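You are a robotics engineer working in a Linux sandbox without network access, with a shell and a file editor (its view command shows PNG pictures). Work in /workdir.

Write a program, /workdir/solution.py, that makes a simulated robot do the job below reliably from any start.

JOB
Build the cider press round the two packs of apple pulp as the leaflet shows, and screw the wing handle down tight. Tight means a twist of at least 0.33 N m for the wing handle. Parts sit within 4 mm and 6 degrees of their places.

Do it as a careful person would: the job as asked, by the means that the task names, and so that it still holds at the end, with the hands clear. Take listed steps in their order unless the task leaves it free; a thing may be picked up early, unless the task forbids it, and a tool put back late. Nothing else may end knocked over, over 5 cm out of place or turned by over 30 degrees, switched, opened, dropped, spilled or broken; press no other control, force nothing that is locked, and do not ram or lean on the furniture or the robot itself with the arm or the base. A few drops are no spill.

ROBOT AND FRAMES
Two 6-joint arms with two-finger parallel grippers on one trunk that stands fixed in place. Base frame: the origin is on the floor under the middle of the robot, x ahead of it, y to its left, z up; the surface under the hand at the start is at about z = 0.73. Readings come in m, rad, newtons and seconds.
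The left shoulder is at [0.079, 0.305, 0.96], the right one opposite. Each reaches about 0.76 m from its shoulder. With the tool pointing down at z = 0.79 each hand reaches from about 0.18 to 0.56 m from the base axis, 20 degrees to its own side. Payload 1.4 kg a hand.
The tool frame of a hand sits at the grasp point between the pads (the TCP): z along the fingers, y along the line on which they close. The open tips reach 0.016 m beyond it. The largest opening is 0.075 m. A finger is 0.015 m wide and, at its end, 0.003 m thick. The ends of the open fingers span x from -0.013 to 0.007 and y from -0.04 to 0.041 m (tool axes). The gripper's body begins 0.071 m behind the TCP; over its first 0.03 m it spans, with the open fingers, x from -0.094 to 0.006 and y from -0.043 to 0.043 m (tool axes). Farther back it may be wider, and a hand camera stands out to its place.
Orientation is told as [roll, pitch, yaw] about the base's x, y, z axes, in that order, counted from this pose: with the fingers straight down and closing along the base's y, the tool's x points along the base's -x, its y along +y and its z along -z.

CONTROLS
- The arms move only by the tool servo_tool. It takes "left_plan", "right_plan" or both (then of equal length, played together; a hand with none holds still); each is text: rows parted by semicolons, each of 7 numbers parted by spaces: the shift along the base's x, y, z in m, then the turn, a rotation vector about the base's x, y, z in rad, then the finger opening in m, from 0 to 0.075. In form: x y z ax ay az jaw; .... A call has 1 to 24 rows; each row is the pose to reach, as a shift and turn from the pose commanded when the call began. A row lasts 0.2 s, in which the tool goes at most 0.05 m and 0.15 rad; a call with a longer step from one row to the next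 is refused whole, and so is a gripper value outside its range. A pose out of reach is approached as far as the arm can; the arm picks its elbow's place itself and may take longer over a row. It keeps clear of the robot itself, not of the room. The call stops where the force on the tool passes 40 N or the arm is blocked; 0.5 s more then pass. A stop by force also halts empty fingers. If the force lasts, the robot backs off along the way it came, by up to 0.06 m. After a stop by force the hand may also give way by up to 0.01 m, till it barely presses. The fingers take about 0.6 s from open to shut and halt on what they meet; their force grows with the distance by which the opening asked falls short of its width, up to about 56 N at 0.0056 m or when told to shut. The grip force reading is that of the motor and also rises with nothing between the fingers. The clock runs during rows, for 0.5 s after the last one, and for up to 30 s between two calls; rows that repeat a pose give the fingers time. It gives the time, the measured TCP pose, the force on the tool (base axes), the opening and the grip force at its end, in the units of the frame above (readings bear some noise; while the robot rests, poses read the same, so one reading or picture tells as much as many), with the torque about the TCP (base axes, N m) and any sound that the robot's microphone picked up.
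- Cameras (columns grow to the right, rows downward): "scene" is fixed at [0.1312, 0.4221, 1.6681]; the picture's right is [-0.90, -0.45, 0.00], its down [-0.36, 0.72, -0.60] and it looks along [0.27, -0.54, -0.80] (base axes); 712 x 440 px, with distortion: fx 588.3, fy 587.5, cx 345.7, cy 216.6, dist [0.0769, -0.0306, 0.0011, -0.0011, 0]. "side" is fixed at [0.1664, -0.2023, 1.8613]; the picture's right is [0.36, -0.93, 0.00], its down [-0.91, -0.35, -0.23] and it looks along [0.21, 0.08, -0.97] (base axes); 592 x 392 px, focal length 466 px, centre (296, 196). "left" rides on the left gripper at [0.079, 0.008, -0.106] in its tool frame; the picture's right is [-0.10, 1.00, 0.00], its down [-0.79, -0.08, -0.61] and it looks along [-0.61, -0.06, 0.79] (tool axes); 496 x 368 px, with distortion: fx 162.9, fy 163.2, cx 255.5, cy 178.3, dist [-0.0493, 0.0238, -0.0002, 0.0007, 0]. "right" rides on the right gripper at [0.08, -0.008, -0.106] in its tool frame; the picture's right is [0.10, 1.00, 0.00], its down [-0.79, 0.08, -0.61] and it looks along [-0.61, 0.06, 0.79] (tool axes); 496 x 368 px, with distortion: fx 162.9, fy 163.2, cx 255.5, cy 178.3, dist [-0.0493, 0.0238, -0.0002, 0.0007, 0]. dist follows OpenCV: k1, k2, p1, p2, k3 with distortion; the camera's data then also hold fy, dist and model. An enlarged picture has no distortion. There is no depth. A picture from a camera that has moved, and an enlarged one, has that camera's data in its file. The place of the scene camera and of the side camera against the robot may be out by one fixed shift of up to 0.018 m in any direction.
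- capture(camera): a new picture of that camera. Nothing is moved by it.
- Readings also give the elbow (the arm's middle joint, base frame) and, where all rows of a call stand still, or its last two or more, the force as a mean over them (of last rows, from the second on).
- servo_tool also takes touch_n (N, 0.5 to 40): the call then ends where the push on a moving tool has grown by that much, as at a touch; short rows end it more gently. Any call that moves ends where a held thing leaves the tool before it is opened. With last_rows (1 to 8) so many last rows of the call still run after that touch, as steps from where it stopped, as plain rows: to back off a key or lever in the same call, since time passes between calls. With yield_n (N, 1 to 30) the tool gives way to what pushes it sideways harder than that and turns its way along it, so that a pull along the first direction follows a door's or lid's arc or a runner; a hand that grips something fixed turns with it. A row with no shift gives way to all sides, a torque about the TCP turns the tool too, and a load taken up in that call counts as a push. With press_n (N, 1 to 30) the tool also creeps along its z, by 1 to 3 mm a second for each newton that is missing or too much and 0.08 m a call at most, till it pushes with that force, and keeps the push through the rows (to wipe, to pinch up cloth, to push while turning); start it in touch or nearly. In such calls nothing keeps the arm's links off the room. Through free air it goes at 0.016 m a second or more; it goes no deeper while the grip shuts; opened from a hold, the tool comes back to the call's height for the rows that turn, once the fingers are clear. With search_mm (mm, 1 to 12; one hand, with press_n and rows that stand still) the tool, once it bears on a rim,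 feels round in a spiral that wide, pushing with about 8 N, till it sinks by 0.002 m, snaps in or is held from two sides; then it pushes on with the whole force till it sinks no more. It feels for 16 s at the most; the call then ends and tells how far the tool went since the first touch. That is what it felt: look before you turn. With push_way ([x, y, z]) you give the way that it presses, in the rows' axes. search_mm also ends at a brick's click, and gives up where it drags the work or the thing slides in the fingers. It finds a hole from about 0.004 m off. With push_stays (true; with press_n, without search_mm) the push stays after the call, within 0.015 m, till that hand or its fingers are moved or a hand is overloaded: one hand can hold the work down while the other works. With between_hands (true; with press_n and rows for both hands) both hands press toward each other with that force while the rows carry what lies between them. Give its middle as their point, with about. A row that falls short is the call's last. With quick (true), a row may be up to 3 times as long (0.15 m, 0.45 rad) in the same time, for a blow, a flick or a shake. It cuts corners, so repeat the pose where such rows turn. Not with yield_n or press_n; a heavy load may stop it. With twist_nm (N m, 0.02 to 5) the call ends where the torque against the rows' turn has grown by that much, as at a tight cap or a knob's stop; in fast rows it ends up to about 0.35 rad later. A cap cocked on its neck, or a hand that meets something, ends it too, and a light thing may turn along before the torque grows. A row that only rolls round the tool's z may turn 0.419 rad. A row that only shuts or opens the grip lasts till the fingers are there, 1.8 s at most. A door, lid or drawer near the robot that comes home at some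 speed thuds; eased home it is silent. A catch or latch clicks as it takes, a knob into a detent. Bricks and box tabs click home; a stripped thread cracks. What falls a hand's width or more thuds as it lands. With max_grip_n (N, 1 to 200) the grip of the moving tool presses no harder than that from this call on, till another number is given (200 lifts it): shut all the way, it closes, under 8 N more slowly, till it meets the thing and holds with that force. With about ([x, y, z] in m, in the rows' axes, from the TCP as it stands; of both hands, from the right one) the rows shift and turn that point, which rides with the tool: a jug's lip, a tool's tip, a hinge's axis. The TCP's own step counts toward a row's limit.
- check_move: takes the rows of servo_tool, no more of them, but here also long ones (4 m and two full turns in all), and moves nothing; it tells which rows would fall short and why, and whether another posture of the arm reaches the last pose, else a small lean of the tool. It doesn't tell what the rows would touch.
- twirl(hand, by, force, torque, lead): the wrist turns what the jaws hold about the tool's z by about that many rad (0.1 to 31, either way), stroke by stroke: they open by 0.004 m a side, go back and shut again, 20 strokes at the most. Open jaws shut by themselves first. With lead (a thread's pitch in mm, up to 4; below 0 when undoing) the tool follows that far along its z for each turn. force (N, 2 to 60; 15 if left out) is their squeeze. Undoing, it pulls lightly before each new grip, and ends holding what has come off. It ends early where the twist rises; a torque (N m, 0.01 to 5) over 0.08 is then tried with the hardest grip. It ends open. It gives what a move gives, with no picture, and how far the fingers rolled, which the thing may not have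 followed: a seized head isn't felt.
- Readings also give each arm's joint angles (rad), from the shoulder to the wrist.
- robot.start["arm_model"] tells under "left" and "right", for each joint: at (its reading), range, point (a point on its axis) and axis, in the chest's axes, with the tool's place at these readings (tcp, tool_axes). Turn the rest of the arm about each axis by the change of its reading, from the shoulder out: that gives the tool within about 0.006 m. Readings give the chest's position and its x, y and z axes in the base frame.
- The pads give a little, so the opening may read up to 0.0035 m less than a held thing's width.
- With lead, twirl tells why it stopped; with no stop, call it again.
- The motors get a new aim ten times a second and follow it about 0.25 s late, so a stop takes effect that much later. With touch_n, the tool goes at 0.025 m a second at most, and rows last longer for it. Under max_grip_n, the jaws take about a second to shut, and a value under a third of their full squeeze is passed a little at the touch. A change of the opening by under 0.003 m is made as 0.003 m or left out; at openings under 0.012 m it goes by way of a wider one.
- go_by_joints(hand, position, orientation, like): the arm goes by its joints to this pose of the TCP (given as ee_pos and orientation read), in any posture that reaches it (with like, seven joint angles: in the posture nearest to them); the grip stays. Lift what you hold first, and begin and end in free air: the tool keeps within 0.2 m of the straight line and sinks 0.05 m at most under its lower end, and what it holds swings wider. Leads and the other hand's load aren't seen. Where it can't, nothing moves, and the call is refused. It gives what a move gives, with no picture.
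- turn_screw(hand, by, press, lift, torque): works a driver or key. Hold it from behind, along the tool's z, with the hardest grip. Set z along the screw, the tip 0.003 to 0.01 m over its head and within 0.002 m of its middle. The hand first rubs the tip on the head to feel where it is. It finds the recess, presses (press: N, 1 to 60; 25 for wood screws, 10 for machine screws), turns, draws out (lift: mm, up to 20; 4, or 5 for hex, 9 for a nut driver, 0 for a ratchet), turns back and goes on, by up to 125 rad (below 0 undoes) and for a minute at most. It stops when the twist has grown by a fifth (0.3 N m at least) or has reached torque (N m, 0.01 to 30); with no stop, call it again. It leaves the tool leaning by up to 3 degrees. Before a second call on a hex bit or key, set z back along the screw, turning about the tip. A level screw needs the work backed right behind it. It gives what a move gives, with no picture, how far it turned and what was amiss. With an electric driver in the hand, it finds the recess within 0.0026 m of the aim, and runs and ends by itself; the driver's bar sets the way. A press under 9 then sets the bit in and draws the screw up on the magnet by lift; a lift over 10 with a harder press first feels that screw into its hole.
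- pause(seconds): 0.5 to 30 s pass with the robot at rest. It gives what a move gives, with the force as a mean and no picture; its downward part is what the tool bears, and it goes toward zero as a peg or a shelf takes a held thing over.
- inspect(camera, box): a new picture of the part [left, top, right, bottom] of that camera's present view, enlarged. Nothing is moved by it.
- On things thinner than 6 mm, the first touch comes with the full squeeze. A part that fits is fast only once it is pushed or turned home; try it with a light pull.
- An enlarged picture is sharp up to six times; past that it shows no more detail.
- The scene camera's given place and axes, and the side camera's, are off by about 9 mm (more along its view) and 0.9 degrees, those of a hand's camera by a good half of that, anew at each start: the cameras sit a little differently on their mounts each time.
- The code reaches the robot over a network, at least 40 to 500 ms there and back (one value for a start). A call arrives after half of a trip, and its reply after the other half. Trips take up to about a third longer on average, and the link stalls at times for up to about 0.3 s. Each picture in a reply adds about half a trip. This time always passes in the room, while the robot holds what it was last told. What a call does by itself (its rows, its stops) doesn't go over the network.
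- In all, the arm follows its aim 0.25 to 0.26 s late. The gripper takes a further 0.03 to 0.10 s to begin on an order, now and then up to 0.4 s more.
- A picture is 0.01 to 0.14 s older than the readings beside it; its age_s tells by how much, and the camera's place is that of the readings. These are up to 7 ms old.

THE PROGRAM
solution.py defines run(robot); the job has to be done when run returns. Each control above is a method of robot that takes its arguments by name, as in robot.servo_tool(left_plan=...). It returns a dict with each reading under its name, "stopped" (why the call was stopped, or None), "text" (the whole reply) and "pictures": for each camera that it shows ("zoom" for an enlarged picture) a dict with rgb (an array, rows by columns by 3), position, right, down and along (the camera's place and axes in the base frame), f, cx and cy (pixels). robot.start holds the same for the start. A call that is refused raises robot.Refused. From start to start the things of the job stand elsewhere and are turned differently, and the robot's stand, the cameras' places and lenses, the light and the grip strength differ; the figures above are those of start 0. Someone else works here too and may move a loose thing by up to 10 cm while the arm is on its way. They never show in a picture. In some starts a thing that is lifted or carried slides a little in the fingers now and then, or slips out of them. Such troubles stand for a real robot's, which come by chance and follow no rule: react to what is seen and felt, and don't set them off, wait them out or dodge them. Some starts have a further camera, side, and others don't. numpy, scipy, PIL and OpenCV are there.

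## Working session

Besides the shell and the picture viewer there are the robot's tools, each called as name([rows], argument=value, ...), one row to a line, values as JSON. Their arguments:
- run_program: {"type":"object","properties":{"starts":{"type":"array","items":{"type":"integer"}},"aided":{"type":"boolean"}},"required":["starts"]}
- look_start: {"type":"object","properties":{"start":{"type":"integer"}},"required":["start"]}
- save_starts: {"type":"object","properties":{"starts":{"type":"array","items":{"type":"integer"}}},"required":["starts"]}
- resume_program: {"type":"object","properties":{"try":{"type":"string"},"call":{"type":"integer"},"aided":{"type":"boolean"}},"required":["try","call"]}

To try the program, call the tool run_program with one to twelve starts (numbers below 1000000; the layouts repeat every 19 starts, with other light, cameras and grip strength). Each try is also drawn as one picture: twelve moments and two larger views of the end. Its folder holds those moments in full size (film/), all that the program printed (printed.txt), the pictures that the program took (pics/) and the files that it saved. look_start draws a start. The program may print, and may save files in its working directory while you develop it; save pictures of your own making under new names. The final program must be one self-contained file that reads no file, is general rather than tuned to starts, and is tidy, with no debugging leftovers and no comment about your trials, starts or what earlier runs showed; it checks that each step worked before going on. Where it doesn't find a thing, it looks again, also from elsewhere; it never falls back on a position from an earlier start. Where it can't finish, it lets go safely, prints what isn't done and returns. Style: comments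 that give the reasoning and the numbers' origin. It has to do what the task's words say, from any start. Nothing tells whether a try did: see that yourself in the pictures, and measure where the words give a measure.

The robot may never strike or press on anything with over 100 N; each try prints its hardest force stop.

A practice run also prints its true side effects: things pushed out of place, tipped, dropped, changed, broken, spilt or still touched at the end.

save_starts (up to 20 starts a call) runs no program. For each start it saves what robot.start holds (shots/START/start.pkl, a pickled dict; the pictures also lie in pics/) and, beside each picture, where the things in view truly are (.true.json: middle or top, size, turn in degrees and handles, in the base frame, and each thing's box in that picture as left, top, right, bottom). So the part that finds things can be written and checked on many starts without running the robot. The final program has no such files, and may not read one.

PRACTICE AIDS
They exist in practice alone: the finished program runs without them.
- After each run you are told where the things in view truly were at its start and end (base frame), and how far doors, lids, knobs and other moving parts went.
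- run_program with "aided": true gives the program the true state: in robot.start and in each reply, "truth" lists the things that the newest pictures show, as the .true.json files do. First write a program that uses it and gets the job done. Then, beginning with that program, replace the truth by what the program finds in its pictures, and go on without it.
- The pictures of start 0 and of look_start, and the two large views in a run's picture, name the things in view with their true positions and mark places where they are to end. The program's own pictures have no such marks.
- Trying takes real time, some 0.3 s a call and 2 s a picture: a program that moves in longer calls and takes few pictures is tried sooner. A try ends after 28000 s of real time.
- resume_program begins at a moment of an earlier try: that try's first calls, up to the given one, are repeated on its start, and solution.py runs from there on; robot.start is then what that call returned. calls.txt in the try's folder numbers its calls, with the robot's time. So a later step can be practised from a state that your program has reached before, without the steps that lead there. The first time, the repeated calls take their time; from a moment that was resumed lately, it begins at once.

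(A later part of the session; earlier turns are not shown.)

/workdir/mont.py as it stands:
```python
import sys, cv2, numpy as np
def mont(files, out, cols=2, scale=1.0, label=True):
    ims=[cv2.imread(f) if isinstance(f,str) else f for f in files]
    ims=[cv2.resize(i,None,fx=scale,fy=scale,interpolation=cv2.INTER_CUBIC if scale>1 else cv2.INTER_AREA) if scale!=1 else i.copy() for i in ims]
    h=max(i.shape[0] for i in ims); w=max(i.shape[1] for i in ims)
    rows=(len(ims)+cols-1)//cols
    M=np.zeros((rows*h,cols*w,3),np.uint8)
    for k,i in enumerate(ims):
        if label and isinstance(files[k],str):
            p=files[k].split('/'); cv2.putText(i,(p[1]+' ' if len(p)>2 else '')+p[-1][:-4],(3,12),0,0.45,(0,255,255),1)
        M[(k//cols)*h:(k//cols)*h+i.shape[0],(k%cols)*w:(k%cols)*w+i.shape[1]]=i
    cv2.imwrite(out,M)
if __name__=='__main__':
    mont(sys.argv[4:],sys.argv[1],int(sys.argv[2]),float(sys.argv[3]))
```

run_program(starts=[76,77,78,79,80,81,82,83,84,85,86,87])

```text
start 76: the program ran to its end; ended at 844 s after 475 calls; force stops 0; side effects: none; picture: runs/043_start76/film.png
truly, at the start (base frame, m): press pan middle [0.519, -0.228, 0.838], turned -84.0 degrees; oak stave middle [0.621, 0.115, 0.796], turned -93.0 degrees; oak stave middle [0.616, 0.026, 0.796], turned -93.0 degrees; oak stave middle [0.566, 0.118, 0.796], turned -93.0 degrees; oak stave middle [0.561, 0.028, 0.796], turned -93.0 degrees; oak stave middle [0.511, 0.121, 0.796], turned -93.0 degrees; oak stave middle [0.506, 0.031, 0.796], turned -93.0 degrees; oak stave middle [0.456, 0.124, 0.796], turned -93.0 degrees; oak stave middle [0.451, 0.034, 0.796], turned -93.0 degrees; pack of apple pulp middle [0.314, 0.134, 0.751], turned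 141.0 degrees; half round plate middle [0.463, -0.452, 0.757], turned -90.0 degrees; pack of apple pulp middle [0.309, -0.078, 0.75], turned 132.0 degrees; half round plate middle [0.462, -0.564, 0.757], turned -90.0 degrees; basket hoop middle [0.576, -0.478, 0.759], turned -90.0 degrees; bridge block middle [0.593, -0.591, 0.751], turned -90.0 degrees; thrust collar middle [0.351, -0.62, 0.743], turned -43.0 degrees
truly, at the end (base frame, m): press pan middle [0.519, -0.228, 0.838], turned -84.0 degrees; oak stave middle [0.617, 0.046, 0.76], turned 167.0 degrees; oak stave middle [0.56, -0.281, 0.817], turned -152.0 degrees; oak stave middle [0.59, -0.244, 0.817], turned -107.0 degrees; oak stave middle [0.477, -0.256, 0.817], turned 118.0 degrees; oak stave middle [0.514, -0.286, 0.817], turned -17.0 degrees; oak stave middle [0.472, -0.209, 0.817], turned -107.0 degrees; oak stave middle [0.502, -0.173, 0.817], turned -152.0 degrees; oak stave middle [0.585, -0.197, 0.817], turned 118.0 degrees; pack of apple pulp middle [0.56, -0.223, 0.807], turned -83.0 degrees; half round plate middle [0.463, -0.452, 0.757], turned -90.0 degrees; pack of apple pulp middle [0.504, -0.23, 0.807], turned 97.0 degrees; half round plate middle [0.462, -0.564, 0.757], turned -90.0 degrees; basket hoop middle [0.576, -0.478, 0.759], turned -90.0 degrees; bridge block middle [0.593, -0.591, 0.751], turned -90.0 degrees; thrust collar middle [0.351, -0.62, 0.743], turned -43.0 degrees
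gave up: no stave could be brought to its place 472

start 77: the program ran to its end; ended at 1153 s after 729 calls; force stops 0; side effects: none; picture: runs/043_start77/film.png
truly, at the start (base frame, m): press pan middle [0.422, -0.007, 0.838], turned -80.0 degrees; oak stave middle [0.565, 0.328, 0.796], turned -91.0 degrees; oak stave middle [0.564, 0.238, 0.796], turned -91.0 degrees; oak stave middle [0.51, 0.328, 0.796], turned -91.0 degrees; oak stave middle [0.509, 0.238, 0.796], turned -91.0 degrees; oak stave middle [0.455, 0.329, 0.796], turned -91.0 degrees; oak stave middle [0.454, 0.239, 0.796], turned -91.0 degrees; oak stave middle [0.4, 0.329, 0.796], turned -91.0 degrees; oak stave middle [0.399, 0.239, 0.796], turned -91.0 degrees; pack of apple pulp middle [0.327, 0.394, 0.786], turned 158.0 degrees; half round plate middle [0.398, -0.256, 0.757], turned -87.0 degrees; pack of apple pulp middle [0.324, 0.204, 0.786], turned 127.0 degrees; half round plate middle [0.405, -0.368, 0.757], turned -87.0 degrees; basket hoop middle [0.513, -0.275, 0.759], turned -87.0 degrees; bridge block middle [0.537, -0.387, 0.751], turned -87.0 degrees; thrust collar middle [0.297, -0.377, 0.745], turned -26.0 degrees
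truly, at the end (base frame, m): press pan middle [0.422, -0.007, 0.838], turned -80.0 degrees; oak stave middle [0.383, -0.038, 0.817], turned -57.0 degrees; oak stave middle [0.374, 0.009, 0.817], turned -103.0 degrees; oak stave middle [0.494, -0.018, 0.817], turned 78.0 degrees; oak stave middle [0.486, 0.029, 0.817], turned -57.0 degrees; oak stave middle [0.422, -0.065, 0.817], turned 168.0 degrees; oak stave middle [0.448, 0.056, 0.817], turned 167.0 degrees; oak stave middle [0.401, 0.047, 0.817], turned 33.0 degrees; oak stave middle [0.467, -0.056, 0.817], turned -147.0 degrees; pack of apple pulp middle [0.409, -0.01, 0.807], turned 100.0 degrees; half round plate middle [0.462, -0.001, 0.872], turned -80.0 degrees; pack of apple pulp middle [0.463, 0.0, 0.807], turned -80.0 degrees; half round plate middle [0.406, -0.011, 0.872], turned 100.0 degrees; basket hoop middle [0.433, -0.006, 0.881], turned -80.0 degrees; bridge block middle [0.435, -0.006, 0.903], turned -81.0 degrees; thrust collar middle [0.434, -0.005, 0.922], turned 151.0 degrees
done 727

start 78: the program ran to its end; ended at 633 s after 295 calls; force stops 0; side effects: press pulp1 on the floor; picture: runs/043_start78/film.png
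truly, at the start (base frame, m): press pan middle [0.496, -0.132, 0.838], turned -95.0 degrees; oak stave middle [0.617, 0.254, 0.796], turned -86.0 degrees; oak stave middle [0.624, 0.164, 0.796], turned -86.0 degrees; oak stave middle [0.562, 0.25, 0.796], turned -86.0 degrees; oak stave middle [0.569, 0.16, 0.796], turned -86.0 degrees; oak stave middle [0.507, 0.245, 0.796], turned -86.0 degrees; oak stave middle [0.514, 0.156, 0.796], turned -86.0 degrees; oak stave middle [0.453, 0.241, 0.796], turned -86.0 degrees; oak stave middle [0.459, 0.152, 0.796], turned -86.0 degrees; pack of apple pulp middle [0.403, 0.276, 0.786], turned 105.0 degrees; half round plate middle [0.456, -0.339, 0.757], turned -93.0 degrees; pack of apple pulp middle [0.406, 0.107, 0.786], turned -60.0 degrees; half round plate middle [0.45, -0.451, 0.757], turned -93.0 degrees; basket hoop middle [0.568, -0.372, 0.759], turned -93.0 degrees; bridge block middle [0.579, -0.486, 0.751], turned -93.0 degrees; thrust collar middle [0.377, -0.466, 0.746], turned -93.0 degrees
truly, at the end (base frame, m): press pan middle [0.496, -0.132, 0.838], turned -95.0 degrees; oak stave middle [0.617, 0.254, 0.796], turned -86.0 degrees; oak stave middle [0.624, 0.164, 0.796], turned -86.0 degrees; oak stave middle [0.562, 0.25, 0.796], turned -86.0 degrees; oak stave middle [0.569, 0.16, 0.796], turned -86.0 degrees; oak stave middle [0.507, 0.245, 0.796], turned -86.0 degrees; oak stave middle [0.514, 0.156, 0.796], turned -86.0 degrees; oak stave middle [0.453, 0.241, 0.796], turned -86.0 degrees; oak stave middle [0.459, 0.152, 0.796], turned -86.0 degrees; pack of apple pulp middle [-0.11, 0.321, 0.02], turned 52.0 degrees; half round plate middle [0.456, -0.339, 0.757], turned -93.0 degrees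; pack of apple pulp middle [0.535, -0.137, 0.807], turned -95.0 degrees; half round plate middle [0.45, -0.451, 0.757], turned -93.0 degrees; basket hoop middle [0.568, -0.372, 0.759], turned -93.0 degrees; bridge block middle [0.579, -0.486, 0.751], turned -93.0 degrees; thrust collar middle [0.377, -0.466, 0.746], turned -93.0 degrees
gave up: not to be seen: pack 293

start 79: the program ran to its end; ended at 1137 s after 689 calls; force stops 0; side effects: none; picture: runs/043_start79/film.png
truly, at the start (base frame, m): press pan middle [0.466, 0.043, 0.838], turned -83.0 degrees; oak stave middle [0.563, 0.388, 0.796], turned -91.0 degrees; oak stave middle [0.561, 0.298, 0.796], turned -91.0 degrees; oak stave middle [0.508, 0.389, 0.796], turned -91.0 degrees; oak stave middle [0.506, 0.299, 0.796], turned -91.0 degrees; oak stave middle [0.453, 0.39, 0.796], turned -91.0 degrees; oak stave middle [0.451, 0.3, 0.796], turned -91.0 degrees; oak stave middle [0.398, 0.391, 0.796], turned -91.0 degrees; oak stave middle [0.396, 0.301, 0.796], turned -91.0 degrees; pack of apple pulp middle [0.331, 0.447, 0.786], turned -71.0 degrees; half round plate middle [0.404, -0.194, 0.757], turned -90.0 degrees; pack of apple pulp middle [0.308, 0.303, 0.786], turned 163.0 degrees; half round plate middle [0.408, -0.366, 0.757], turned -114.0 degrees; basket hoop middle [0.536, -0.205, 0.759], turned 2.0 degrees; bridge block middle [0.535, -0.333, 0.751], turned -90.0 degrees; thrust collar middle [0.288, -0.327, 0.743], turned 80.0 degrees
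truly, at the end (base frame, m): press pan middle [0.466, 0.042, 0.838], turned -83.0 degrees; oak stave middle [0.532, 0.074, 0.817], turned 120.0 degrees; oak stave middle [0.538, 0.027, 0.817], turned -106.0 degrees; oak stave middle [0.462, -0.015, 0.817], turned 164.0 degrees; oak stave middle [0.425, 0.014, 0.817], turned 119.0 degrees; oak stave middle [0.495, 0.103, 0.817], turned 164.0 degrees; oak stave middle [0.42, 0.061, 0.817], turned 74.0 degrees; oak stave middle [0.449, 0.098, 0.817], turned -151.0 degrees; oak stave middle [0.508, -0.01, 0.817], turned -151.0 degrees; pack of apple pulp middle [0.507, 0.047, 0.807], turned -84.0 degrees; half round plate middle [0.507, 0.045, 0.872], turned -84.0 degrees; pack of apple pulp middle [0.453, 0.041, 0.807], turned 98.0 degrees; half round plate middle [0.449, 0.04, 0.872], turned 96.0 degrees; basket hoop middle [0.478, 0.043, 0.881], turned 97.0 degrees; bridge block middle [0.478, 0.043, 0.903], turned -84.0 degrees; thrust collar middle [0.479, 0.043, 0.922], turned -130.0 degrees
done 687

start 80: the program ran to its end; ended at 1534 s after 1004 calls; force stops 0; side effects: none; picture: runs/043_start80/film.png
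truly, at the start (base frame, m): press pan middle [0.524, 0.025, 0.838], turned -83.0 degrees; oak stave middle [0.621, 0.383, 0.796], turned -87.0 degrees; oak stave middle [0.625, 0.293, 0.796], turned -87.0 degrees; oak stave middle [0.566, 0.381, 0.796], turned -87.0 degrees; oak stave middle [0.57, 0.291, 0.796], turned -87.0 degrees; oak stave middle [0.511, 0.378, 0.796], turned -87.0 degrees; oak stave middle [0.515, 0.288, 0.796], turned -87.0 degrees; oak stave middle [0.456, 0.376, 0.796], turned -87.0 degrees; oak stave middle [0.46, 0.286, 0.796], turned -87.0 degrees; pack of apple pulp middle [0.38, 0.398, 0.786], turned -140.0 degrees; half round plate middle [0.45, -0.197, 0.757], turned -90.0 degrees; pack of apple pulp middle [0.297, 0.293, 0.75], turned -117.0 degrees; half round plate middle [0.449, -0.309, 0.757], turned -90.0 degrees; basket hoop middle [0.563, -0.223, 0.759], turned -90.0 degrees; bridge block middle [0.58, -0.336, 0.751], turned -90.0 degrees; thrust collar middle [0.34, -0.343, 0.745], turned -164.0 degrees
truly, at the end (base frame, m): press pan middle [0.524, 0.025, 0.838], turned -83.0 degrees; oak stave middle [0.483, -0.004, 0.817], turned -60.0 degrees; oak stave middle [0.506, 0.08, 0.817], turned -151.0 degrees; oak stave middle [0.52, -0.033, 0.817], turned 165.0 degrees; oak stave middle [0.596, 0.01, 0.817], turned -106.0 degrees; oak stave middle [0.591, 0.057, 0.817], turned 119.0 degrees; oak stave middle [0.478, 0.043, 0.817], turned -106.0 degrees; oak stave middle [0.553, 0.086, 0.817], turned 165.0 degrees; oak stave middle [0.567, -0.027, 0.817], turned -150.0 degrees; pack of apple pulp middle [0.564, 0.03, 0.807], turned -84.0 degrees; half round plate middle [0.506, 0.022, 0.872], turned 97.0 degrees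; pack of apple pulp middle [0.508, 0.021, 0.807], turned 97.0 degrees; half round plate middle [0.565, 0.028, 0.872], turned -83.0 degrees; basket hoop middle [0.536, 0.027, 0.881], turned -83.0 degrees; bridge block middle [0.537, 0.027, 0.903], turned -84.0 degrees; thrust collar middle [0.536, 0.026, 0.922], turned 119.0 degrees
done 1002

start 81: the program ran to its end; ended at 1163 s after 710 calls; force stops 0; side effects: none; picture: runs/043_start81/film.png
truly, at the start (base frame, m): press pan middle [0.461, -0.006, 0.838], turned -102.0 degrees; oak stave middle [0.617, 0.333, 0.796], turned -95.0 degrees; oak stave middle [0.609, 0.243, 0.796], turned -95.0 degrees; oak stave middle [0.562, 0.338, 0.796], turned -95.0 degrees; oak stave middle [0.555, 0.248, 0.796], turned -95.0 degrees; oak stave middle [0.507, 0.342, 0.796], turned -95.0 degrees; oak stave middle [0.5, 0.252, 0.796], turned -95.0 degrees; oak stave middle [0.452, 0.347, 0.796], turned -95.0 degrees; oak stave middle [0.445, 0.257, 0.796], turned -95.0 degrees; pack of apple pulp middle [0.386, 0.372, 0.786], turned -4.0 degrees; half round plate middle [0.442, -0.241, 0.757], turned -90.0 degrees; pack of apple pulp middle [0.363, 0.231, 0.786], turned 140.0 degrees; half round plate middle [0.442, -0.353, 0.757], turned -90.0 degrees; basket hoop middle [0.556, -0.267, 0.759], turned -90.0 degrees; bridge block middle [0.573, -0.38, 0.751], turned -90.0 degrees; thrust collar middle [0.371, -0.371, 0.746], turned -90.0 degrees
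truly, at the end (base frame, m): press pan middle [0.461, -0.006, 0.838], turned -102.0 degrees; oak stave middle [0.423, 0.026, 0.817], turned -124.0 degrees; oak stave middle [0.462, 0.052, 0.817], turned -169.0 degrees; oak stave middle [0.439, -0.059, 0.817], turned 146.0 degrees; oak stave middle [0.413, -0.02, 0.817], turned -79.0 degrees; oak stave middle [0.485, -0.069, 0.817], turned -169.0 degrees; oak stave middle [0.508, 0.043, 0.817], turned -34.0 degrees; oak stave middle [0.534, 0.004, 0.817], turned 101.0 degrees; oak stave middle [0.524, -0.043, 0.817], turned -124.0 degrees; pack of apple pulp middle [0.447, -0.002, 0.807], turned 79.0 degrees; half round plate middle [0.501, -0.016, 0.872], turned -102.0 degrees; pack of apple pulp middle [0.5, -0.013, 0.807], turned -103.0 degrees; half round plate middle [0.443, -0.003, 0.872], turned 78.0 degrees; basket hoop middle [0.473, -0.009, 0.881], turned -101.0 degrees; bridge block middle [0.474, -0.008, 0.903], turned -103.0 degrees; thrust collar middle [0.474, -0.009, 0.922], turned -62.0 degrees
done 708

start 82: the program ran to its end; ended at 225 s after 118 calls; force stops 0; side effects: none; picture: runs/043_start82/film.png
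truly, at the start (base frame, m): press pan middle [0.535, 0.204, 0.838], turned -91.0 degrees; oak stave middle [0.612, 0.536, 0.796], turned -88.0 degrees; oak stave middle [0.615, 0.446, 0.796], turned -88.0 degrees; oak stave middle [0.557, 0.534, 0.796], turned -88.0 degrees; oak stave middle [0.56, 0.444, 0.796], turned -88.0 degrees; oak stave middle [0.502, 0.532, 0.796], turned -88.0 degrees; oak stave middle [0.505, 0.442, 0.796], turned -88.0 degrees; oak stave middle [0.447, 0.53, 0.796], turned -88.0 degrees; oak stave middle [0.45, 0.44, 0.796], turned -88.0 degrees; pack of apple pulp middle [0.385, 0.539, 0.786], turned -88.0 degrees; half round plate middle [0.449, -0.051, 0.757], turned -90.0 degrees; pack of apple pulp middle [0.369, 0.384, 0.786], turned -123.0 degrees; half round plate middle [0.449, -0.163, 0.757], turned -90.0 degrees; basket hoop middle [0.563, -0.077, 0.759], turned -90.0 degrees; bridge block middle [0.58, -0.19, 0.751], turned -90.0 degrees; thrust collar middle [0.353, -0.116, 0.746], turned -153.0 degrees
truly, at the end (base frame, m): press pan middle [0.535, 0.204, 0.838], turned -91.0 degrees; oak stave middle [0.612, 0.536, 0.796], turned -88.0 degrees; oak stave middle [0.615, 0.446, 0.796], turned -88.0 degrees; oak stave middle [0.557, 0.534, 0.796], turned -88.0 degrees; oak stave middle [0.56, 0.444, 0.796], turned -88.0 degrees; oak stave middle [0.502, 0.532, 0.796], turned -88.0 degrees; oak stave middle [0.505, 0.442, 0.796], turned -88.0 degrees; oak stave middle [0.447, 0.53, 0.796], turned -88.0 degrees; oak stave middle [0.45, 0.44, 0.796], turned -88.0 degrees; pack of apple pulp middle [0.574, 0.204, 0.807], turned -91.0 degrees; half round plate middle [0.449, -0.051, 0.757], turned -90.0 degrees; pack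 of apple pulp middle [0.346, 0.259, 0.75], turned 153.0 degrees; half round plate middle [0.449, -0.163, 0.757], turned -90.0 degrees; basket hoop middle [0.563, -0.077, 0.759], turned -90.0 degrees; bridge block middle [0.58, -0.19, 0.751], turned -90.0 degrees; thrust collar middle [0.353, -0.116, 0.746], turned -153.0 degrees
gave up: no pack could be brought to its place 115

start 83: the program ran to its end; ended at 1450 s after 765 calls; force stops 0; side effects: none; picture: runs/043_start83/film.png
truly, at the start (base frame, m): press pan middle [0.461, 0.147, 0.838], turned -83.0 degrees; oak stave middle [0.577, 0.465, 0.796], turned -93.0 degrees; oak stave middle [0.572, 0.375, 0.796], turned -93.0 degrees; oak stave middle [0.522, 0.468, 0.796], turned -93.0 degrees; oak stave middle [0.517, 0.378, 0.796], turned -93.0 degrees; oak stave middle [0.467, 0.471, 0.796], turned -93.0 degrees; oak stave middle [0.462, 0.381, 0.796], turned -93.0 degrees; oak stave middle [0.412, 0.473, 0.796], turned -93.0 degrees; oak stave middle [0.407, 0.384, 0.796], turned -93.0 degrees; pack of apple pulp middle [0.352, 0.488, 0.786], turned -93.0 degrees; half round plate middle [0.406, -0.072, 0.757], turned -85.0 degrees; pack of apple pulp middle [0.269, 0.338, 0.751], turned 152.0 degrees; half round plate middle [0.416, -0.183, 0.757], turned -85.0 degrees; basket hoop middle [0.522, -0.087, 0.759], turned -85.0 degrees; bridge block middle [0.549, -0.198, 0.751], turned -85.0 degrees; thrust collar middle [0.349, -0.184, 0.746], turned -47.0 degrees
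truly, at the end (base frame, m): press pan middle [0.461, 0.147, 0.838], turned -83.0 degrees; oak stave middle [0.42, 0.118, 0.817], turned 119.0 degrees; oak stave middle [0.414, 0.165, 0.817], turned -106.0 degrees; oak stave middle [0.503, 0.094, 0.817], turned -151.0 degrees; oak stave middle [0.527, 0.178, 0.817], turned 119.0 degrees; oak stave middle [0.49, 0.207, 0.817], turned -16.0 degrees; oak stave middle [0.444, 0.202, 0.817], turned -151.0 degrees; oak stave middle [0.532, 0.131, 0.817], turned -106.0 degrees; oak stave middle [0.457, 0.089, 0.817], turned 164.0 degrees; pack of apple pulp middle [0.504, 0.152, 0.807], turned -84.0 degrees; half round plate middle [0.502, 0.152, 0.872], turned -84.0 degrees; pack of apple pulp middle [0.445, 0.144, 0.807], turned 96.0 degrees; half round plate middle [0.444, 0.144, 0.872], turned 96.0 degrees; basket hoop middle [0.473, 0.148, 0.881], turned -83.0 degrees; bridge block middle [0.474, 0.149, 0.903], turned -84.0 degrees; thrust collar middle [0.474, 0.148, 0.922], turned 3.0 degrees
done 763

start 84: the program ran to its end; ended at 1253 s after 770 calls; force stops 0; side effects: none; picture: runs/043_start84/film.png
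truly, at the start (base frame, m): press pan middle [0.503, -0.207, 0.838], turned -82.0 degrees; oak stave middle [0.613, 0.119, 0.796], turned -91.0 degrees; oak stave middle [0.611, 0.029, 0.796], turned -91.0 degrees; oak stave middle [0.558, 0.12, 0.796], turned -91.0 degrees; oak stave middle [0.556, 0.03, 0.796], turned -91.0 degrees; oak stave middle [0.503, 0.121, 0.796], turned -91.0 degrees; oak stave middle [0.501, 0.031, 0.796], turned -91.0 degrees; oak stave middle [0.448, 0.122, 0.796], turned -91.0 degrees; oak stave middle [0.446, 0.032, 0.796], turned -91.0 degrees; pack of apple pulp middle [0.377, 0.069, 0.786], turned 108.0 degrees; half round plate middle [0.441, -0.436, 0.757], turned -81.0 degrees; pack of apple pulp middle [0.385, -0.037, 0.786], turned -173.0 degrees; half round plate middle [0.459, -0.546, 0.757], turned -81.0 degrees; basket hoop middle [0.558, -0.444, 0.759], turned -81.0 degrees; bridge block middle [0.592, -0.552, 0.751], turned -81.0 degrees; thrust collar middle [0.385, -0.602, 0.746], turned 65.0 degrees
truly, at the end (base frame, m): press pan middle [0.504, -0.207, 0.838], turned -82.0 degrees; oak stave middle [0.463, -0.236, 0.817], turned -60.0 degrees; oak stave middle [0.457, -0.19, 0.817], turned -105.0 degrees; oak stave middle [0.576, -0.221, 0.817], turned -105.0 degrees; oak stave middle [0.547, -0.259, 0.817], turned -149.0 degrees; oak stave middle [0.501, -0.265, 0.817], turned -14.0 degrees; oak stave middle [0.485, -0.153, 0.817], turned -150.0 degrees; oak stave middle [0.569, -0.175, 0.817], turned -60.0 degrees; oak stave middle [0.532, -0.146, 0.817], turned -15.0 degrees; pack of apple pulp middle [0.489, -0.21, 0.807], turned 98.0 degrees; half round plate middle [0.544, -0.202, 0.872], turned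 -82.0 degrees; pack of apple pulp middle [0.545, -0.204, 0.807], turned -85.0 degrees; half round plate middle [0.488, -0.21, 0.872], turned 96.0 degrees; basket hoop middle [0.515, -0.206, 0.881], turned -82.0 degrees; bridge block middle [0.517, -0.205, 0.903], turned -83.0 degrees; thrust collar middle [0.517, -0.205, 0.922], turned -162.0 degrees
done 768

start 85: the program ran to its end; ended at 1294 s after 863 calls; force stops 0; side effects: none; picture: runs/043_start85/film.png
truly, at the start (base frame, m): press pan middle [0.506, 0.109, 0.838], turned -93.0 degrees; oak stave middle [0.614, 0.438, 0.796], turned -87.0 degrees; oak stave middle [0.618, 0.348, 0.796], turned -87.0 degrees; oak stave middle [0.559, 0.435, 0.796], turned -87.0 degrees; oak stave middle [0.563, 0.345, 0.796], turned -87.0 degrees; oak stave middle [0.504, 0.433, 0.796], turned -87.0 degrees; oak stave middle [0.508, 0.343, 0.796], turned -87.0 degrees; oak stave middle [0.449, 0.43, 0.796], turned -87.0 degrees; oak stave middle [0.453, 0.34, 0.796], turned -87.0 degrees; pack of apple pulp middle [0.351, 0.485, 0.786], turned -126.0 degrees; half round plate middle [0.451, -0.128, 0.757], turned -89.0 degrees; pack of apple pulp middle [0.393, 0.326, 0.786], turned -87.0 degrees; half round plate middle [0.413, -0.287, 0.757], turned -97.0 degrees; basket hoop middle [0.565, -0.152, 0.759], turned -89.0 degrees; bridge block middle [0.584, -0.265, 0.751], turned -89.0 degrees; thrust collar middle [0.339, -0.273, 0.743], turned -9.0 degrees
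truly, at the end (base frame, m): press pan middle [0.506, 0.11, 0.838], turned -93.0 degrees; oak stave middle [0.463, 0.136, 0.817], turned -116.0 degrees; oak stave middle [0.576, 0.129, 0.817], turned -71.0 degrees; oak stave middle [0.574, 0.082, 0.817], turned -116.0 degrees; oak stave middle [0.498, 0.167, 0.817], turned -161.0 degrees; oak stave middle [0.491, 0.054, 0.817], turned 154.0 degrees; oak stave middle [0.545, 0.164, 0.817], turned 154.0 degrees; oak stave middle [0.539, 0.051, 0.817], turned -161.0 degrees; oak stave middle [0.46, 0.088, 0.817], turned -71.0 degrees; pack of apple pulp middle [0.492, 0.111, 0.807], turned 87.0 degrees; half round plate middle [0.547, 0.107, 0.872], turned -94.0 degrees; pack of apple pulp middle [0.548, 0.107, 0.807], turned -95.0 degrees; half round plate middle [0.487, 0.111, 0.872], turned 86.0 degrees; basket hoop middle [0.518, 0.107, 0.881], turned -93.0 degrees; bridge block middle [0.517, 0.109, 0.903], turned -95.0 degrees; thrust collar middle [0.518, 0.108, 0.922], turned 47.0 degrees
done 861

start 86: the program ran to its end; ended at 1365 s after 802 calls; force stops 0; side effects: none; picture: runs/043_start86/film.png
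truly, at the start (base frame, m): press pan middle [0.534, -0.251, 0.838], turned -89.0 degrees; oak stave middle [0.624, 0.149, 0.796], turned -89.0 degrees; oak stave middle [0.625, 0.059, 0.796], turned -89.0 degrees; oak stave middle [0.569, 0.149, 0.796], turned -89.0 degrees; oak stave middle [0.57, 0.059, 0.796], turned -89.0 degrees; oak stave middle [0.514, 0.148, 0.796], turned -89.0 degrees; oak stave middle [0.515, 0.058, 0.796], turned -89.0 degrees; oak stave middle [0.459, 0.148, 0.796], turned -89.0 degrees; oak stave middle [0.46, 0.058, 0.796], turned -89.0 degrees; pack of apple pulp middle [0.386, 0.176, 0.786], turned 121.0 degrees; half round plate middle [0.435, -0.444, 0.757], turned -88.0 degrees; pack of apple pulp middle [0.392, -0.022, 0.785], turned 57.0 degrees; half round plate middle [0.426, -0.597, 0.757], turned -91.0 degrees; basket hoop middle [0.55, -0.465, 0.759], turned -88.0 degrees; bridge block middle [0.572, -0.578, 0.751], turned -88.0 degrees; thrust collar middle [0.342, -0.579, 0.746], turned 110.0 degrees
truly, at the end (base frame, m): press pan middle [0.534, -0.251, 0.838], turned -89.0 degrees; oak stave middle [0.49, -0.228, 0.817], turned -111.0 degrees; oak stave middle [0.522, -0.194, 0.817], turned -156.0 degrees; oak stave middle [0.491, -0.275, 0.817], turned -66.0 degrees; oak stave middle [0.524, -0.308, 0.817], turned 159.0 degrees; oak stave middle [0.569, -0.193, 0.817], turned -21.0 degrees; oak stave middle [0.604, -0.273, 0.817], turned -111.0 degrees; oak stave middle [0.572, -0.306, 0.817], turned -156.0 degrees; oak stave middle [0.603, -0.225, 0.817], turned -66.0 degrees; pack of apple pulp middle [0.518, -0.251, 0.807], turned 92.0 degrees; half round plate middle [0.518, -0.253, 0.872], turned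 91.0 degrees; pack of apple pulp middle [0.573, -0.249, 0.807], turned -89.0 degrees; half round plate middle [0.575, -0.251, 0.872], turned -89.0 degrees; basket hoop middle [0.545, -0.251, 0.881], turned -89.0 degrees; bridge block middle [0.547, -0.251, 0.903], turned -90.0 degrees; thrust collar middle [0.546, -0.251, 0.922], turned -131.0 degrees
done 800

start 87: the program ran to its end; ended at 1290 s after 802 calls; force stops 0; side effects: none; picture: runs/043_start87/film.png
truly, at the start (base frame, m): press pan middle [0.532, -0.026, 0.838], turned -82.0 degrees; oak stave middle [0.623, 0.345, 0.796], turned -88.0 degrees; oak stave middle [0.627, 0.255, 0.796], turned -88.0 degrees; oak stave middle [0.568, 0.342, 0.796], turned -88.0 degrees; oak stave middle [0.572, 0.253, 0.796], turned -88.0 degrees; oak stave middle [0.513, 0.34, 0.796], turned -88.0 degrees; oak stave middle [0.517, 0.25, 0.796], turned -88.0 degrees; oak stave middle [0.458, 0.338, 0.796], turned -88.0 degrees; oak stave middle [0.462, 0.248, 0.796], turned -88.0 degrees; pack of apple pulp middle [0.367, 0.344, 0.786], turned 176.0 degrees; half round plate middle [0.461, -0.225, 0.757], turned -91.0 degrees; pack of apple pulp middle [0.38, 0.192, 0.786], turned -15.0 degrees; half round plate middle [0.46, -0.337, 0.757], turned -91.0 degrees; basket hoop middle [0.575, -0.252, 0.759], turned -91.0 degrees; bridge block middle [0.59, -0.365, 0.751], turned -91.0 degrees; thrust collar middle [0.397, -0.401, 0.744], turned -81.0 degrees
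truly, at the end (base frame, m): press pan middle [0.532, -0.026, 0.838], turned -82.0 degrees; oak stave middle [0.575, -0.078, 0.817], turned -150.0 degrees; oak stave middle [0.485, -0.008, 0.817], turned -105.0 degrees; oak stave middle [0.514, 0.029, 0.817], turned -150.0 degrees; oak stave middle [0.491, -0.056, 0.817], turned -60.0 degrees; oak stave middle [0.598, 0.006, 0.817], turned 120.0 degrees; oak stave middle [0.529, -0.084, 0.817], turned -15.0 degrees; oak stave middle [0.56, 0.035, 0.817], turned 165.0 degrees; oak stave middle [0.604, -0.04, 0.817], turned -105.0 degrees; pack of apple pulp middle [0.516, -0.029, 0.807], turned 101.0 degrees; half round plate middle [0.514, -0.028, 0.872], turned 97.0 degrees; pack of apple pulp middle [0.572, -0.02, 0.807], turned -83.0 degrees; half round plate middle [0.572, -0.022, 0.872], turned -83.0 degrees; basket hoop middle [0.544, -0.025, 0.881], turned -83.0 degrees; bridge block middle [0.543, -0.024, 0.903], turned -84.0 degrees; thrust collar middle [0.545, -0.024, 0.922], turned 5.0 degrees
done 800
```

```bash
cd /workdir
for s in 76 78 82; do echo == $s; W=165 ./lg 043_start$s 'TROUBLE|PLAN|SEATED' | tail -22; done
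```

```text
== 76
202 SEATED stave [ 0.2  0.4 -0.7] [ 0.12  0.15 -0.01] t 367.9
202 PLAN stave 112 right w42 z98: [0.45 0.12] e37 o22 d0 c0.0 > [ 0.5  -0.17] e37 o22 d1 c0.1 SEAT  6s
237 SEATED stave [ 0.2 -0.  -0.3] [-0.15  0.19  0.2 ] t 421.1
237 PLAN stave 157 right w11 z106: [0.5  0.02] e22 o22 d0 c0.1 > [ 0.47 -0.22] e22 o22 d5 c0.4 SEAT  6s
272 SEATED stave [ 0.1 -0.1 -0.6] [ 0.17 -0.27 -0.41] t 472.3
272 PLAN stave -112 right w42 z98: [0.5  0.12] e29 o22 d0 c0.0 > [ 0.51 -0.29] e30 o22 d1 c0.1 SEAT  5s
310 SEATED stave [ 0.1 -0.5 -0.7] [ 0.17  0.12 -0.23] t 532.8
310 PLAN stave -157 right w11 z106: [0.56 0.02] e37 o22 d0 c0.1 > [ 0.47 -0.25] e37 o22 d5 c0.4 SEAT  4s
345 SEATED stave [ 0.3  0.2 -0.3] [0.19 0.41 0.  ] t 585.3
345 PLAN stave -22 right w11 z106: [0.56 0.11] e22 o22 d0 c0.0 > [ 0.59 -0.25] e22 o22 d1 c0.3 SEAT  2s
379 SEATED stave [-0.  -0.3 -0.4] [ 0.23 -0.26 -0.17] t 632.8
379 PLAN stave -67 right w11 z106: [0.61 0.02] e22 o22 d0 c0.4 > [ 0.55 -0.29] e22 o22 d9 c0.8 SEAT  2s
418 SEATED stave [-0.   0.1 -1.1] [ 0.71 -0.09  0.33] t 690.4
418 PLAN stave 67 right w42 z106: [0.61 0.11] e14 o22 d0 c0.0 > [0.44 0.02] e14 o22 d1 c1.3 REST  4s
430 TROUBLE the right arm was stopped: stopped in row 8 (right hand): the held thing left the tool; th held True gap 0.0 at [0.621 0.114 0.829] t 714.4
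446 TROUBLE  rating 0.46 stave 5 [ 0.725 -0.034  0.805] [ 0.53 -0.09  0.84]
460 TROUBLE  rating 0.35 stave 10 [0.452 0.023 0.795] [0.03 0.03 1.  ]
472 TROUBLE  rating 0.88 stave 10 [0.616 0.043 0.759] [-0.01  1.    0.01]
472 TROUBLE hunted stave moved [ -4.7 -70.9 -69.6] to [0.616 0.043 0.759] up [-0.01  1.    0.01] t 815.4
472 NOT SEATED, rests at [0.616 0.043 0.759] up [-0.01  1.    0.01]
472 PLAN none stave [(array([0.616, 0.043, 0.759]), array([-0.01,  1.  ,  0.01]))]
472 TROUBLE, giving up Traceback (most recent call last):
== 78
 58 PLAN pack 0 right w37 z84: [0.41 0.09] e60 o22 d0 c0.0 > [ 0.53 -0.16] e60 o22 d1 c0.1 SEAT  3s
 94 SEATED pack [-1.1 -1.7 -0.3] [0.58 0.08 0.18] t 163.9
 94 PLAN pack 180 left w37 z84: [0.4  0.31] e37 o22 d0 c0.0 > [ 0.48 -0.1 ] e37 o12 d1 c1.4 SEAT  1s
111 TROUBLE the left arm was stopped: stopped in row 5 (left hand): the held thing left the tool; the  held True gap 0.0 at [0.372 0.279 0.918] t 190.3
125 TROUBLE  rating 0.48 pack 5 [0.232 0.152 0.752] [ 1.   -0.03  0.08]
136 TROUBLE  rating 0.39 pack 10 [0.252 0.283 0.774] [-0.11 -0.99  0.02]
148 TROUBLE  rating 0.34 pack 10 [0.251 0.188 0.774] [-0.12  0.99  0.01]
159 TROUBLE  rating 0.26 pack 10 [0.233 0.207 0.759] [-0.57  0.82  0.01]
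171 TROUBLE  rating 0.39 pack 10 [0.322 0.356 0.752] [0.99 0.01 0.1 ]
293 TROUBLE, giving up  = self.move_on(*leg)
    was=thing.middle; r=_fa(scout,thing,guesses); log('TROUBLE hunted',r.name,'moved',mm(r.middle-was),'to',np.round(r.middle,3),'up',np.round(r.T[2,:3],2),'t',REC.l
== 82
 54 PLAN pack 0 left w34 z74: [0.38 0.57] e75 o22 d0 c0.0 > [0.57 0.23] e75 o22 d1 c1.5 SEAT  1s
 89 SEATED pack [-1.4  1.3 -1.2] [-0.21  0.27 -0.05] t 158.8
 89 PLAN pack 180 left w37 z84: [0.35 0.36] e38 o22 d0 c0.0 > [0.52 0.23] e37 o12 d5 c1.6 SEAT  2s
102 TROUBLE the left arm was stopped: stopped in row 12 (left hand): the held thing left the tool; the held True gap 0.0 at [0.399 0.317 0.842] t 180.7
115 TROUBLE  rating 1.38 pack 5 [0.346 0.257 0.75 ] [-1.   -0.01  0.  ]
115 TROUBLE hunted pack moved [-52.7 -59.3 -92.5] to [0.346 0.257 0.75 ] up [-1.   -0.01  0.  ] t 198.0
115 NOT SEATED, rests at [0.346 0.257 0.75 ] up [-1.   -0.01  0.  ]
115 PLAN none pack [(array([0.346, 0.257, 0.75 ]), array([-1.  , -0.01,  0.  ]))]
115 TROUBLE, giving up Traceback (most recent call last):
```

```bash
cd /workdir; for s in 77 79 80 81 83 84 85 86 87; do echo == $s; W=150 ./lg 043_start$s 'TROUBLE|NOT SEATED [a-z]|PLAN none' | grep -v rating; done
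```

```text
== 77
502 TROUBLE the right arm was stopped: stopped in row 11 (right hand): the held thing left the tool; t held True gap 0.0 at [ 0.392 -0.239  0.856] t 7
518 TROUBLE hunted plate moved [ -17.7   -2.7 -100. ] to [ 0.374 -0.241  0.756] up [ 0.02 -0.    1.  ] t 815.4
== 79
== 80
128 PLAN none pack [(array([0.295, 0.298, 0.749]), array([ 1., -0.,  0.]))]
150 PLAN none pack [(array([0.312, 0.265, 0.748]), array([1.  , 0.02, 0.01]))]
173 PLAN none pack [(array([0.315, 0.263, 0.749]), array([1., 0., 0.]))]
645 TROUBLE the right arm was stopped: stopped in row 5 (right hand): the held thing left the tool; th held True gap 0.0 at [ 0.575 -0.215  0.896] t 9
660 TROUBLE hunted hoop moved [   2.6  -21.  -125.4] to [ 0.578 -0.236  0.771] up [-0.    0.16  0.99] t 998.8
== 81
== 83
== 84
304 TROUBLE the right arm was stopped: stopped in row 6 (right hand): the held thing left the tool; th held True gap 0.0 at [0.555 0.03  0.834] t 509.
333 TROUBLE hunted stave moved [ -2.2  18.7 -37.4] to [0.553 0.048 0.796] up [ 0. -0.  1.] t 573.3
478 TROUBLE the right arm was stopped: stopped in row 7 (right hand): the held thing left the tool; th held True gap 0.0 at [ 0.563 -0.446  0.792] t 8
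492 TROUBLE hunted hoop moved [ -9.3   1.3 -33. ] to [ 0.554 -0.445  0.759] up [-0. -0.  1.] t 837.8
== 85
449 NOT SEATED plate [-2.7  2.2 -2.9] [ 0.15 -1.39 -0.3 ] t 668.5
482 NOT SEATED plate [-0.4  1.7 -3.4] [-0.32 -1.31 -0.07] t 708.6
512 NOT SEATED plate [-2.9  1.9 -3.6] [ 0.03 -1.21 -0.45] t 743.5
541 NOT SEATED plate [-2.   2.9 -3.6] [-0.23 -1.09 -0.07] t 777.1
559 TROUBLE the right arm was stopped: stopped in row 6 (right hand): the held thing left the tool; th held True gap 0.0 at [ 0.428 -0.212  0.828] t 8
574 TROUBLE hunted plate moved [ -6.5 -47.2 -72.1] to [ 0.421 -0.26   0.756] up [ 0.04 -0.    1.  ] t 839.5
== 86
493 NOT SEATED plate [-3.5 -0.3 -2.3] [-0.29 -0.93 -0.78] t 876.2
528 NOT SEATED plate [-3.7 -0.  -2.5] [ 0.8  -1.19 -0.73] t 922.5
566 NOT SEATED plate [-3.2  0.3 -2.8] [ 0.02 -1.    0.61] t 972.9
599 NOT SEATED plate [-3.7 -0.2 -2.4] [ 0.57 -1.2  -0.1 ] t 1017.6
== 87
501 NOT SEATED hoop [2.9 1.7 0.3] [-0.17 -0.06 -0.08] t 797.0
```

```bash
cd /workdir; awk '$1>=94 && $1<=112' runs/043_start78/log.txt | cut -c1-230 | grep -v ' see '; echo; awk '$1>=89 && $1<=103' runs/043_start82/log.txt | cut -c1-230 | grep -v ' see '; ls runs/043_start78/ov | head -60 | tail -22 | tr '\n' ' '; python3 -c "import mujoco" ; python3 -c "import pybullet"; python3 mont.py /tmp/m.png 2 1.1 start0/pics/000_scene.png runs/043_start78/film/$(ls runs/043_start78/film | sed -n 4p) 
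```

```text
 94 SEATED pack [-1.1 -1.7 -0.3] [0.58 0.08 0.18] t 163.9
 94 CHECKPOINT
 94 PLAN pack 180 left w37 z84: [0.4  0.31] e37 o22 d0 c0.0 > [ 0.48 -0.1 ] e37 o12 d1 c1.4 SEAT  1s
107 taken gap 37.6 width 37.0 F [-0.1 -0.5 -3.4] aim-read [ 4.7 -3.  10. ] grip 56.2
109 in hand [ 0.9  0.8 -0.1] [-0.26 -0.2  -0.56] 
109    off [ 109.1 -399.3    5.1] [ 0.65 -1.19 19.77] F [-0.1 -0.5 -3.4] aim-read [ 4.7 -3.  10. ] gap 37.6 t 186.8
110    >> servo_tool stopped in row 5 (left hand): the held thing left the tool; the commanded pose is now the measured one ['stopped in row 5 (left hand): the held thing left the tool; the commanded pose is now the measured one']
111    >> go_by_joints None ['heard: thud, thud']
111 TROUBLE the left arm was stopped: stopped in row 5 (left hand): the held thing left the tool; the  held True gap 0.0 at [0.372 0.279 0.918] t 190.3

 89 SEATED pack [-1.4  1.3 -1.2] [-0.21  0.27 -0.05] t 158.8
 89 CHECKPOINT
 89 PLAN pack 180 left w37 z84: [0.35 0.36] e38 o22 d0 c0.0 > [0.52 0.23] e37 o12 d5 c1.6 SEAT  2s
 98 taken gap 37.8 width 37.0 F [-0.5 -0.1 -2.3] aim-read [ 8.9  3.4 10.4] grip 54.5
100 in hand [-1.3  0.3 -0.7] [ 0.1  -0.09 -0.12] 
100    off [ 152.5 -177.4    4.6] [ -0.1   -0.8  146.12] F [-0.5 -0.1 -2.3] aim-read [ 8.9  3.4 10.4] gap 37.8 t 174.9
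101    >> servo_tool stopped in row 12 (left hand): the held thing left the tool; the commanded pose is now the measured one ['stopped in row 12 (left hand): the held thing left the tool; the commanded pose is now the measured one
102 TROUBLE the left arm was stopped: stopped in row 12 (left hand): the held thing left the tool; the held True gap 0.0 at [0.399 0.317 0.842] t 180.7
0062.jpg 0066.jpg 0070.jpg 0071.jpg 0073.jpg 0074.jpg 0075.jpg 0078.jpg 0079.jpg 0080.jpg 0092.jpg 0093.jpg 0094.jpg 0098.jpg 0100.jpg 0101.jpg 0108.jpg 0109.jpg 0115.jpg 0116.jpg 0117.jpg 0119.jpg Traceback (most recent call last):
  File "<string>", line 1, in <module>
    import pybullet
ModuleNotFoundError: No module named 'pybullet'
```

View /workdir/runs/043_start78/film.png

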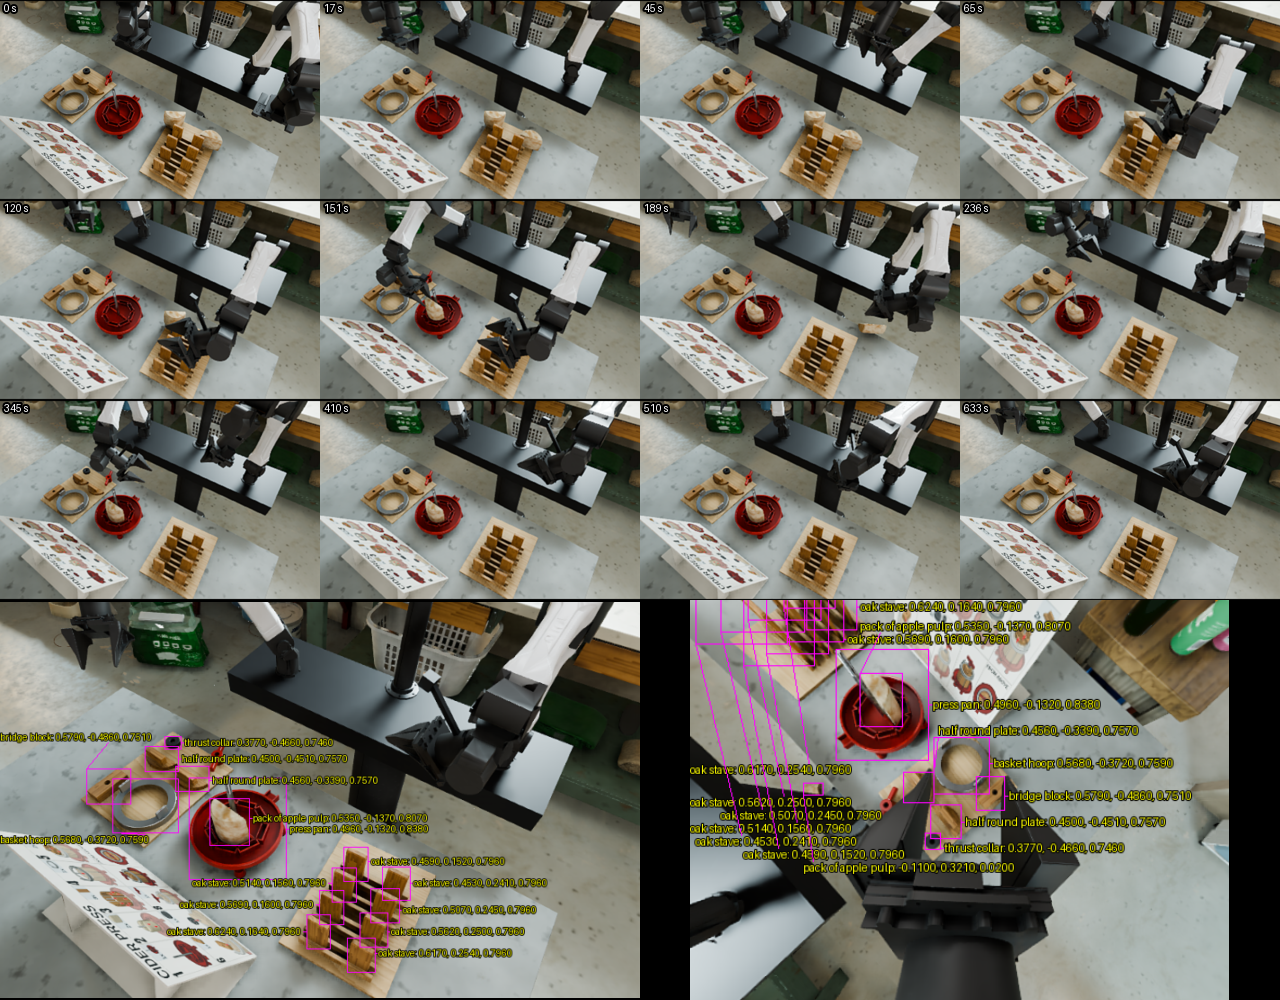

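```bash
cd /workdir; awk '$1>=438 && $1<=449' runs/043_start85/log.txt | cut -c1-150; awk '$1>=472 && $1<=482' runs/043_start85/log.txt | cut -c1-150; awk '$1>=481 && $1<=493' runs/043_start86/log.txt | cut -c1-150;  python3 -c "import mujoco; print(mujoco.__version__)"
```

```text
440 lower from off [-0.2  0.8 28. ] [0.14 0.01 0.23] F [-1.6  0.2  0. ] aim-read [ 2.5 -1.3  1.4] gap 59.0 t 658.3
442 lower to 16 True off [ 1.5  0.3 16.3] [ 0.16 -0.26  0.13] F [-0.4 -0.7  0.4] aim-read [ 1.1 -1.1  0.3] gap 59.0 t 661.3
442 lower from off [ 1.5  0.3 16.3] [ 0.16 -0.26  0.13] F [-0.4 -0.7  0.4] aim-read [ 1.1 -1.1  0.3] gap 59.0 t 661.3
444 lower to 11 True off [ 0.5  0.1 11.7] [ 0.03 -0.25 -0.03] F [ 0.6 -0.5  0.5] aim-read [ 1.8 -1.7 -0.3] gap 59.0 t 663.7
448   see 448 scene pan q0.65 n42 s0 [-0.  0. -0.] [0.03 0.01 0.04] 
448   see 448 scene plate q0.64 n29 s2 [ 0.3 -0.6 -1.3] [-0.36 -1.44 -0.28] 
449   see 449 right pan q0.27 n30 s1 [ 0.1 -0.3 -0.1] [0.03 0.02 0.  ] BAD
449   see 449 right plate q0.63 n22 s4 [-0.9  1.8 -2.5] [0.22 0.01 0.  ] 
449 NOT SEATED plate [-2.7  2.2 -2.9] [ 0.15 -1.39 -0.3 ] t 668.5
449 PLAN plate 0 left w59 z39: [0.54 0.11] e21 o15 d0 c0.5 > [0.54 0.11] e22 o15 d1 c0.1 SEAT  3s
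473 lower from off [ 0.4  0.8 28.2] [-0.07 -0.09  0.21] F [ 1.2  0.  -1. ] aim-read [ 2.1 -2.   7. ] gap 59.0 t 697.5
475 lower to 16 True off [ 0.1 -0.7 15.8] [-0.08 -0.33 -0.02] F [ 0.4 -0.4 -0.1] aim-read [ 2.  -0.6  2.7] gap 59.0 t 700.6
475 lower from off [ 0.1 -0.7 15.8] [-0.08 -0.33 -0.02] F [ 0.4 -0.4 -0.1] aim-read [ 2.  -0.6  2.7] gap 59.0 t 700.6
477 lower to 0 True off [ 0.9 -0.7 -0.1] [-0.11 -0.38  0.02] F [ 0.8 -0.6  1.2] aim-read [ 1.1 -1.4  2.2] gap 59.0 t 703.9
481   see 481 right pan q0.34 n31 s1 [ 0.3 -0.5 -0. ] [ 0.   -0.02  0.06] BAD
481   see 481 right plate q0.63 n24 s3 [-2.2  0.9 -1.8] [-0.3  -0.75  0.25] 
482   see 482 scene pan q0.65 n43 s0 [-0.   0.1  0. ] [0.03 0.01 0.04] 
482   see 482 scene plate q0.59 n29 s4 [ 1.4  1.8 -2.3] [ 0.08  0.06 -0.22] 
482 NOT SEATED plate [-0.4  1.7 -3.4] [-0.32 -1.31 -0.07] t 708.6
482 PLAN plate 0 left w59 z39: [0.54 0.11] e21 o15 d0 c0.7 > [0.54 0.11] e22 o15 d1 c0.1 SEAT  3s
481   see 481 side pan q0.66 n19 s1 [ 0.1 -0.2  0.2] [ 0.01 -0.02 -0.05] 
481   see 481 side plate q0.58 n8 s2 [ 0.4 -0.2  0.3] [-0.08  0.01  0.13] 
481 in hand [-0.3  0.2 -1.7] [1.2  1.23 0.01] 
481    off [-0.1  0.2 28.9] [-0.3   0.88  0.39] F [ 2.7  0.2 -0.9] aim-read [1.1 0.2 6.6] gap 59.3 t 853.6
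482 lower from off [ 0.1  0.  27.6] [-0.05  0.08 -0.06] F [ 1.3  0.  -1.4] aim-read [ 1.2 -0.4  6.4] gap 59.3 t 856.2
488 lower to 16 True steer [-1.7 -0.1] off [-1.  -0.6  9. ] [-0.07 -0.27 -0.09] F [-0.4  0.1  0.6] aim-read [1.3 0.7 3.2] gap 59.3 t 871.0
488 lower from off [-1.  -0.6  9. ] [-0.07 -0.27 -0.09] F [-0.4  0.1  0.6] aim-read [1.3 0.7 3.2] gap 59.3 t 871.0
488 lower to 11 True steer [-1.7 -0.1] off [-1.  -0.6  9. ] [-0.07 -0.27 -0.09] F [-0.4  0.1  0.6] aim-read [1.3 0.7 3.2] gap 59.3 t 871.0
492   see 492 left pan q0.45 n13 s1 [-0.2 -0.1  0.3] [-0.03  0.05 -0.12] BAD
492   see 492 left plate q0.61 n25 s4 [-0.9  0.2 -3.3] [-0.34 -0.77 -0.78] 
493   see 493 scene pan q0.74 n11 s0 [-0.1  0.   0.1] [ 0.01  0.01 -0.01] 
493   see 493 scene plate q0.56 n21 s0 [ 0.1 -0.  -0.1] [0.29 0.03 0.23] 
493 NOT SEATED plate [-3.5 -0.3 -2.3] [-0.29 -0.93 -0.78] t 876.2
493 PLAN plate 0 right w59 z39: [ 0.57 -0.25] e29 o15 d0 c0.6 > [ 0.57 -0.25] e30 o15 d1 c0.2 SEAT  1s
3.10.0
```

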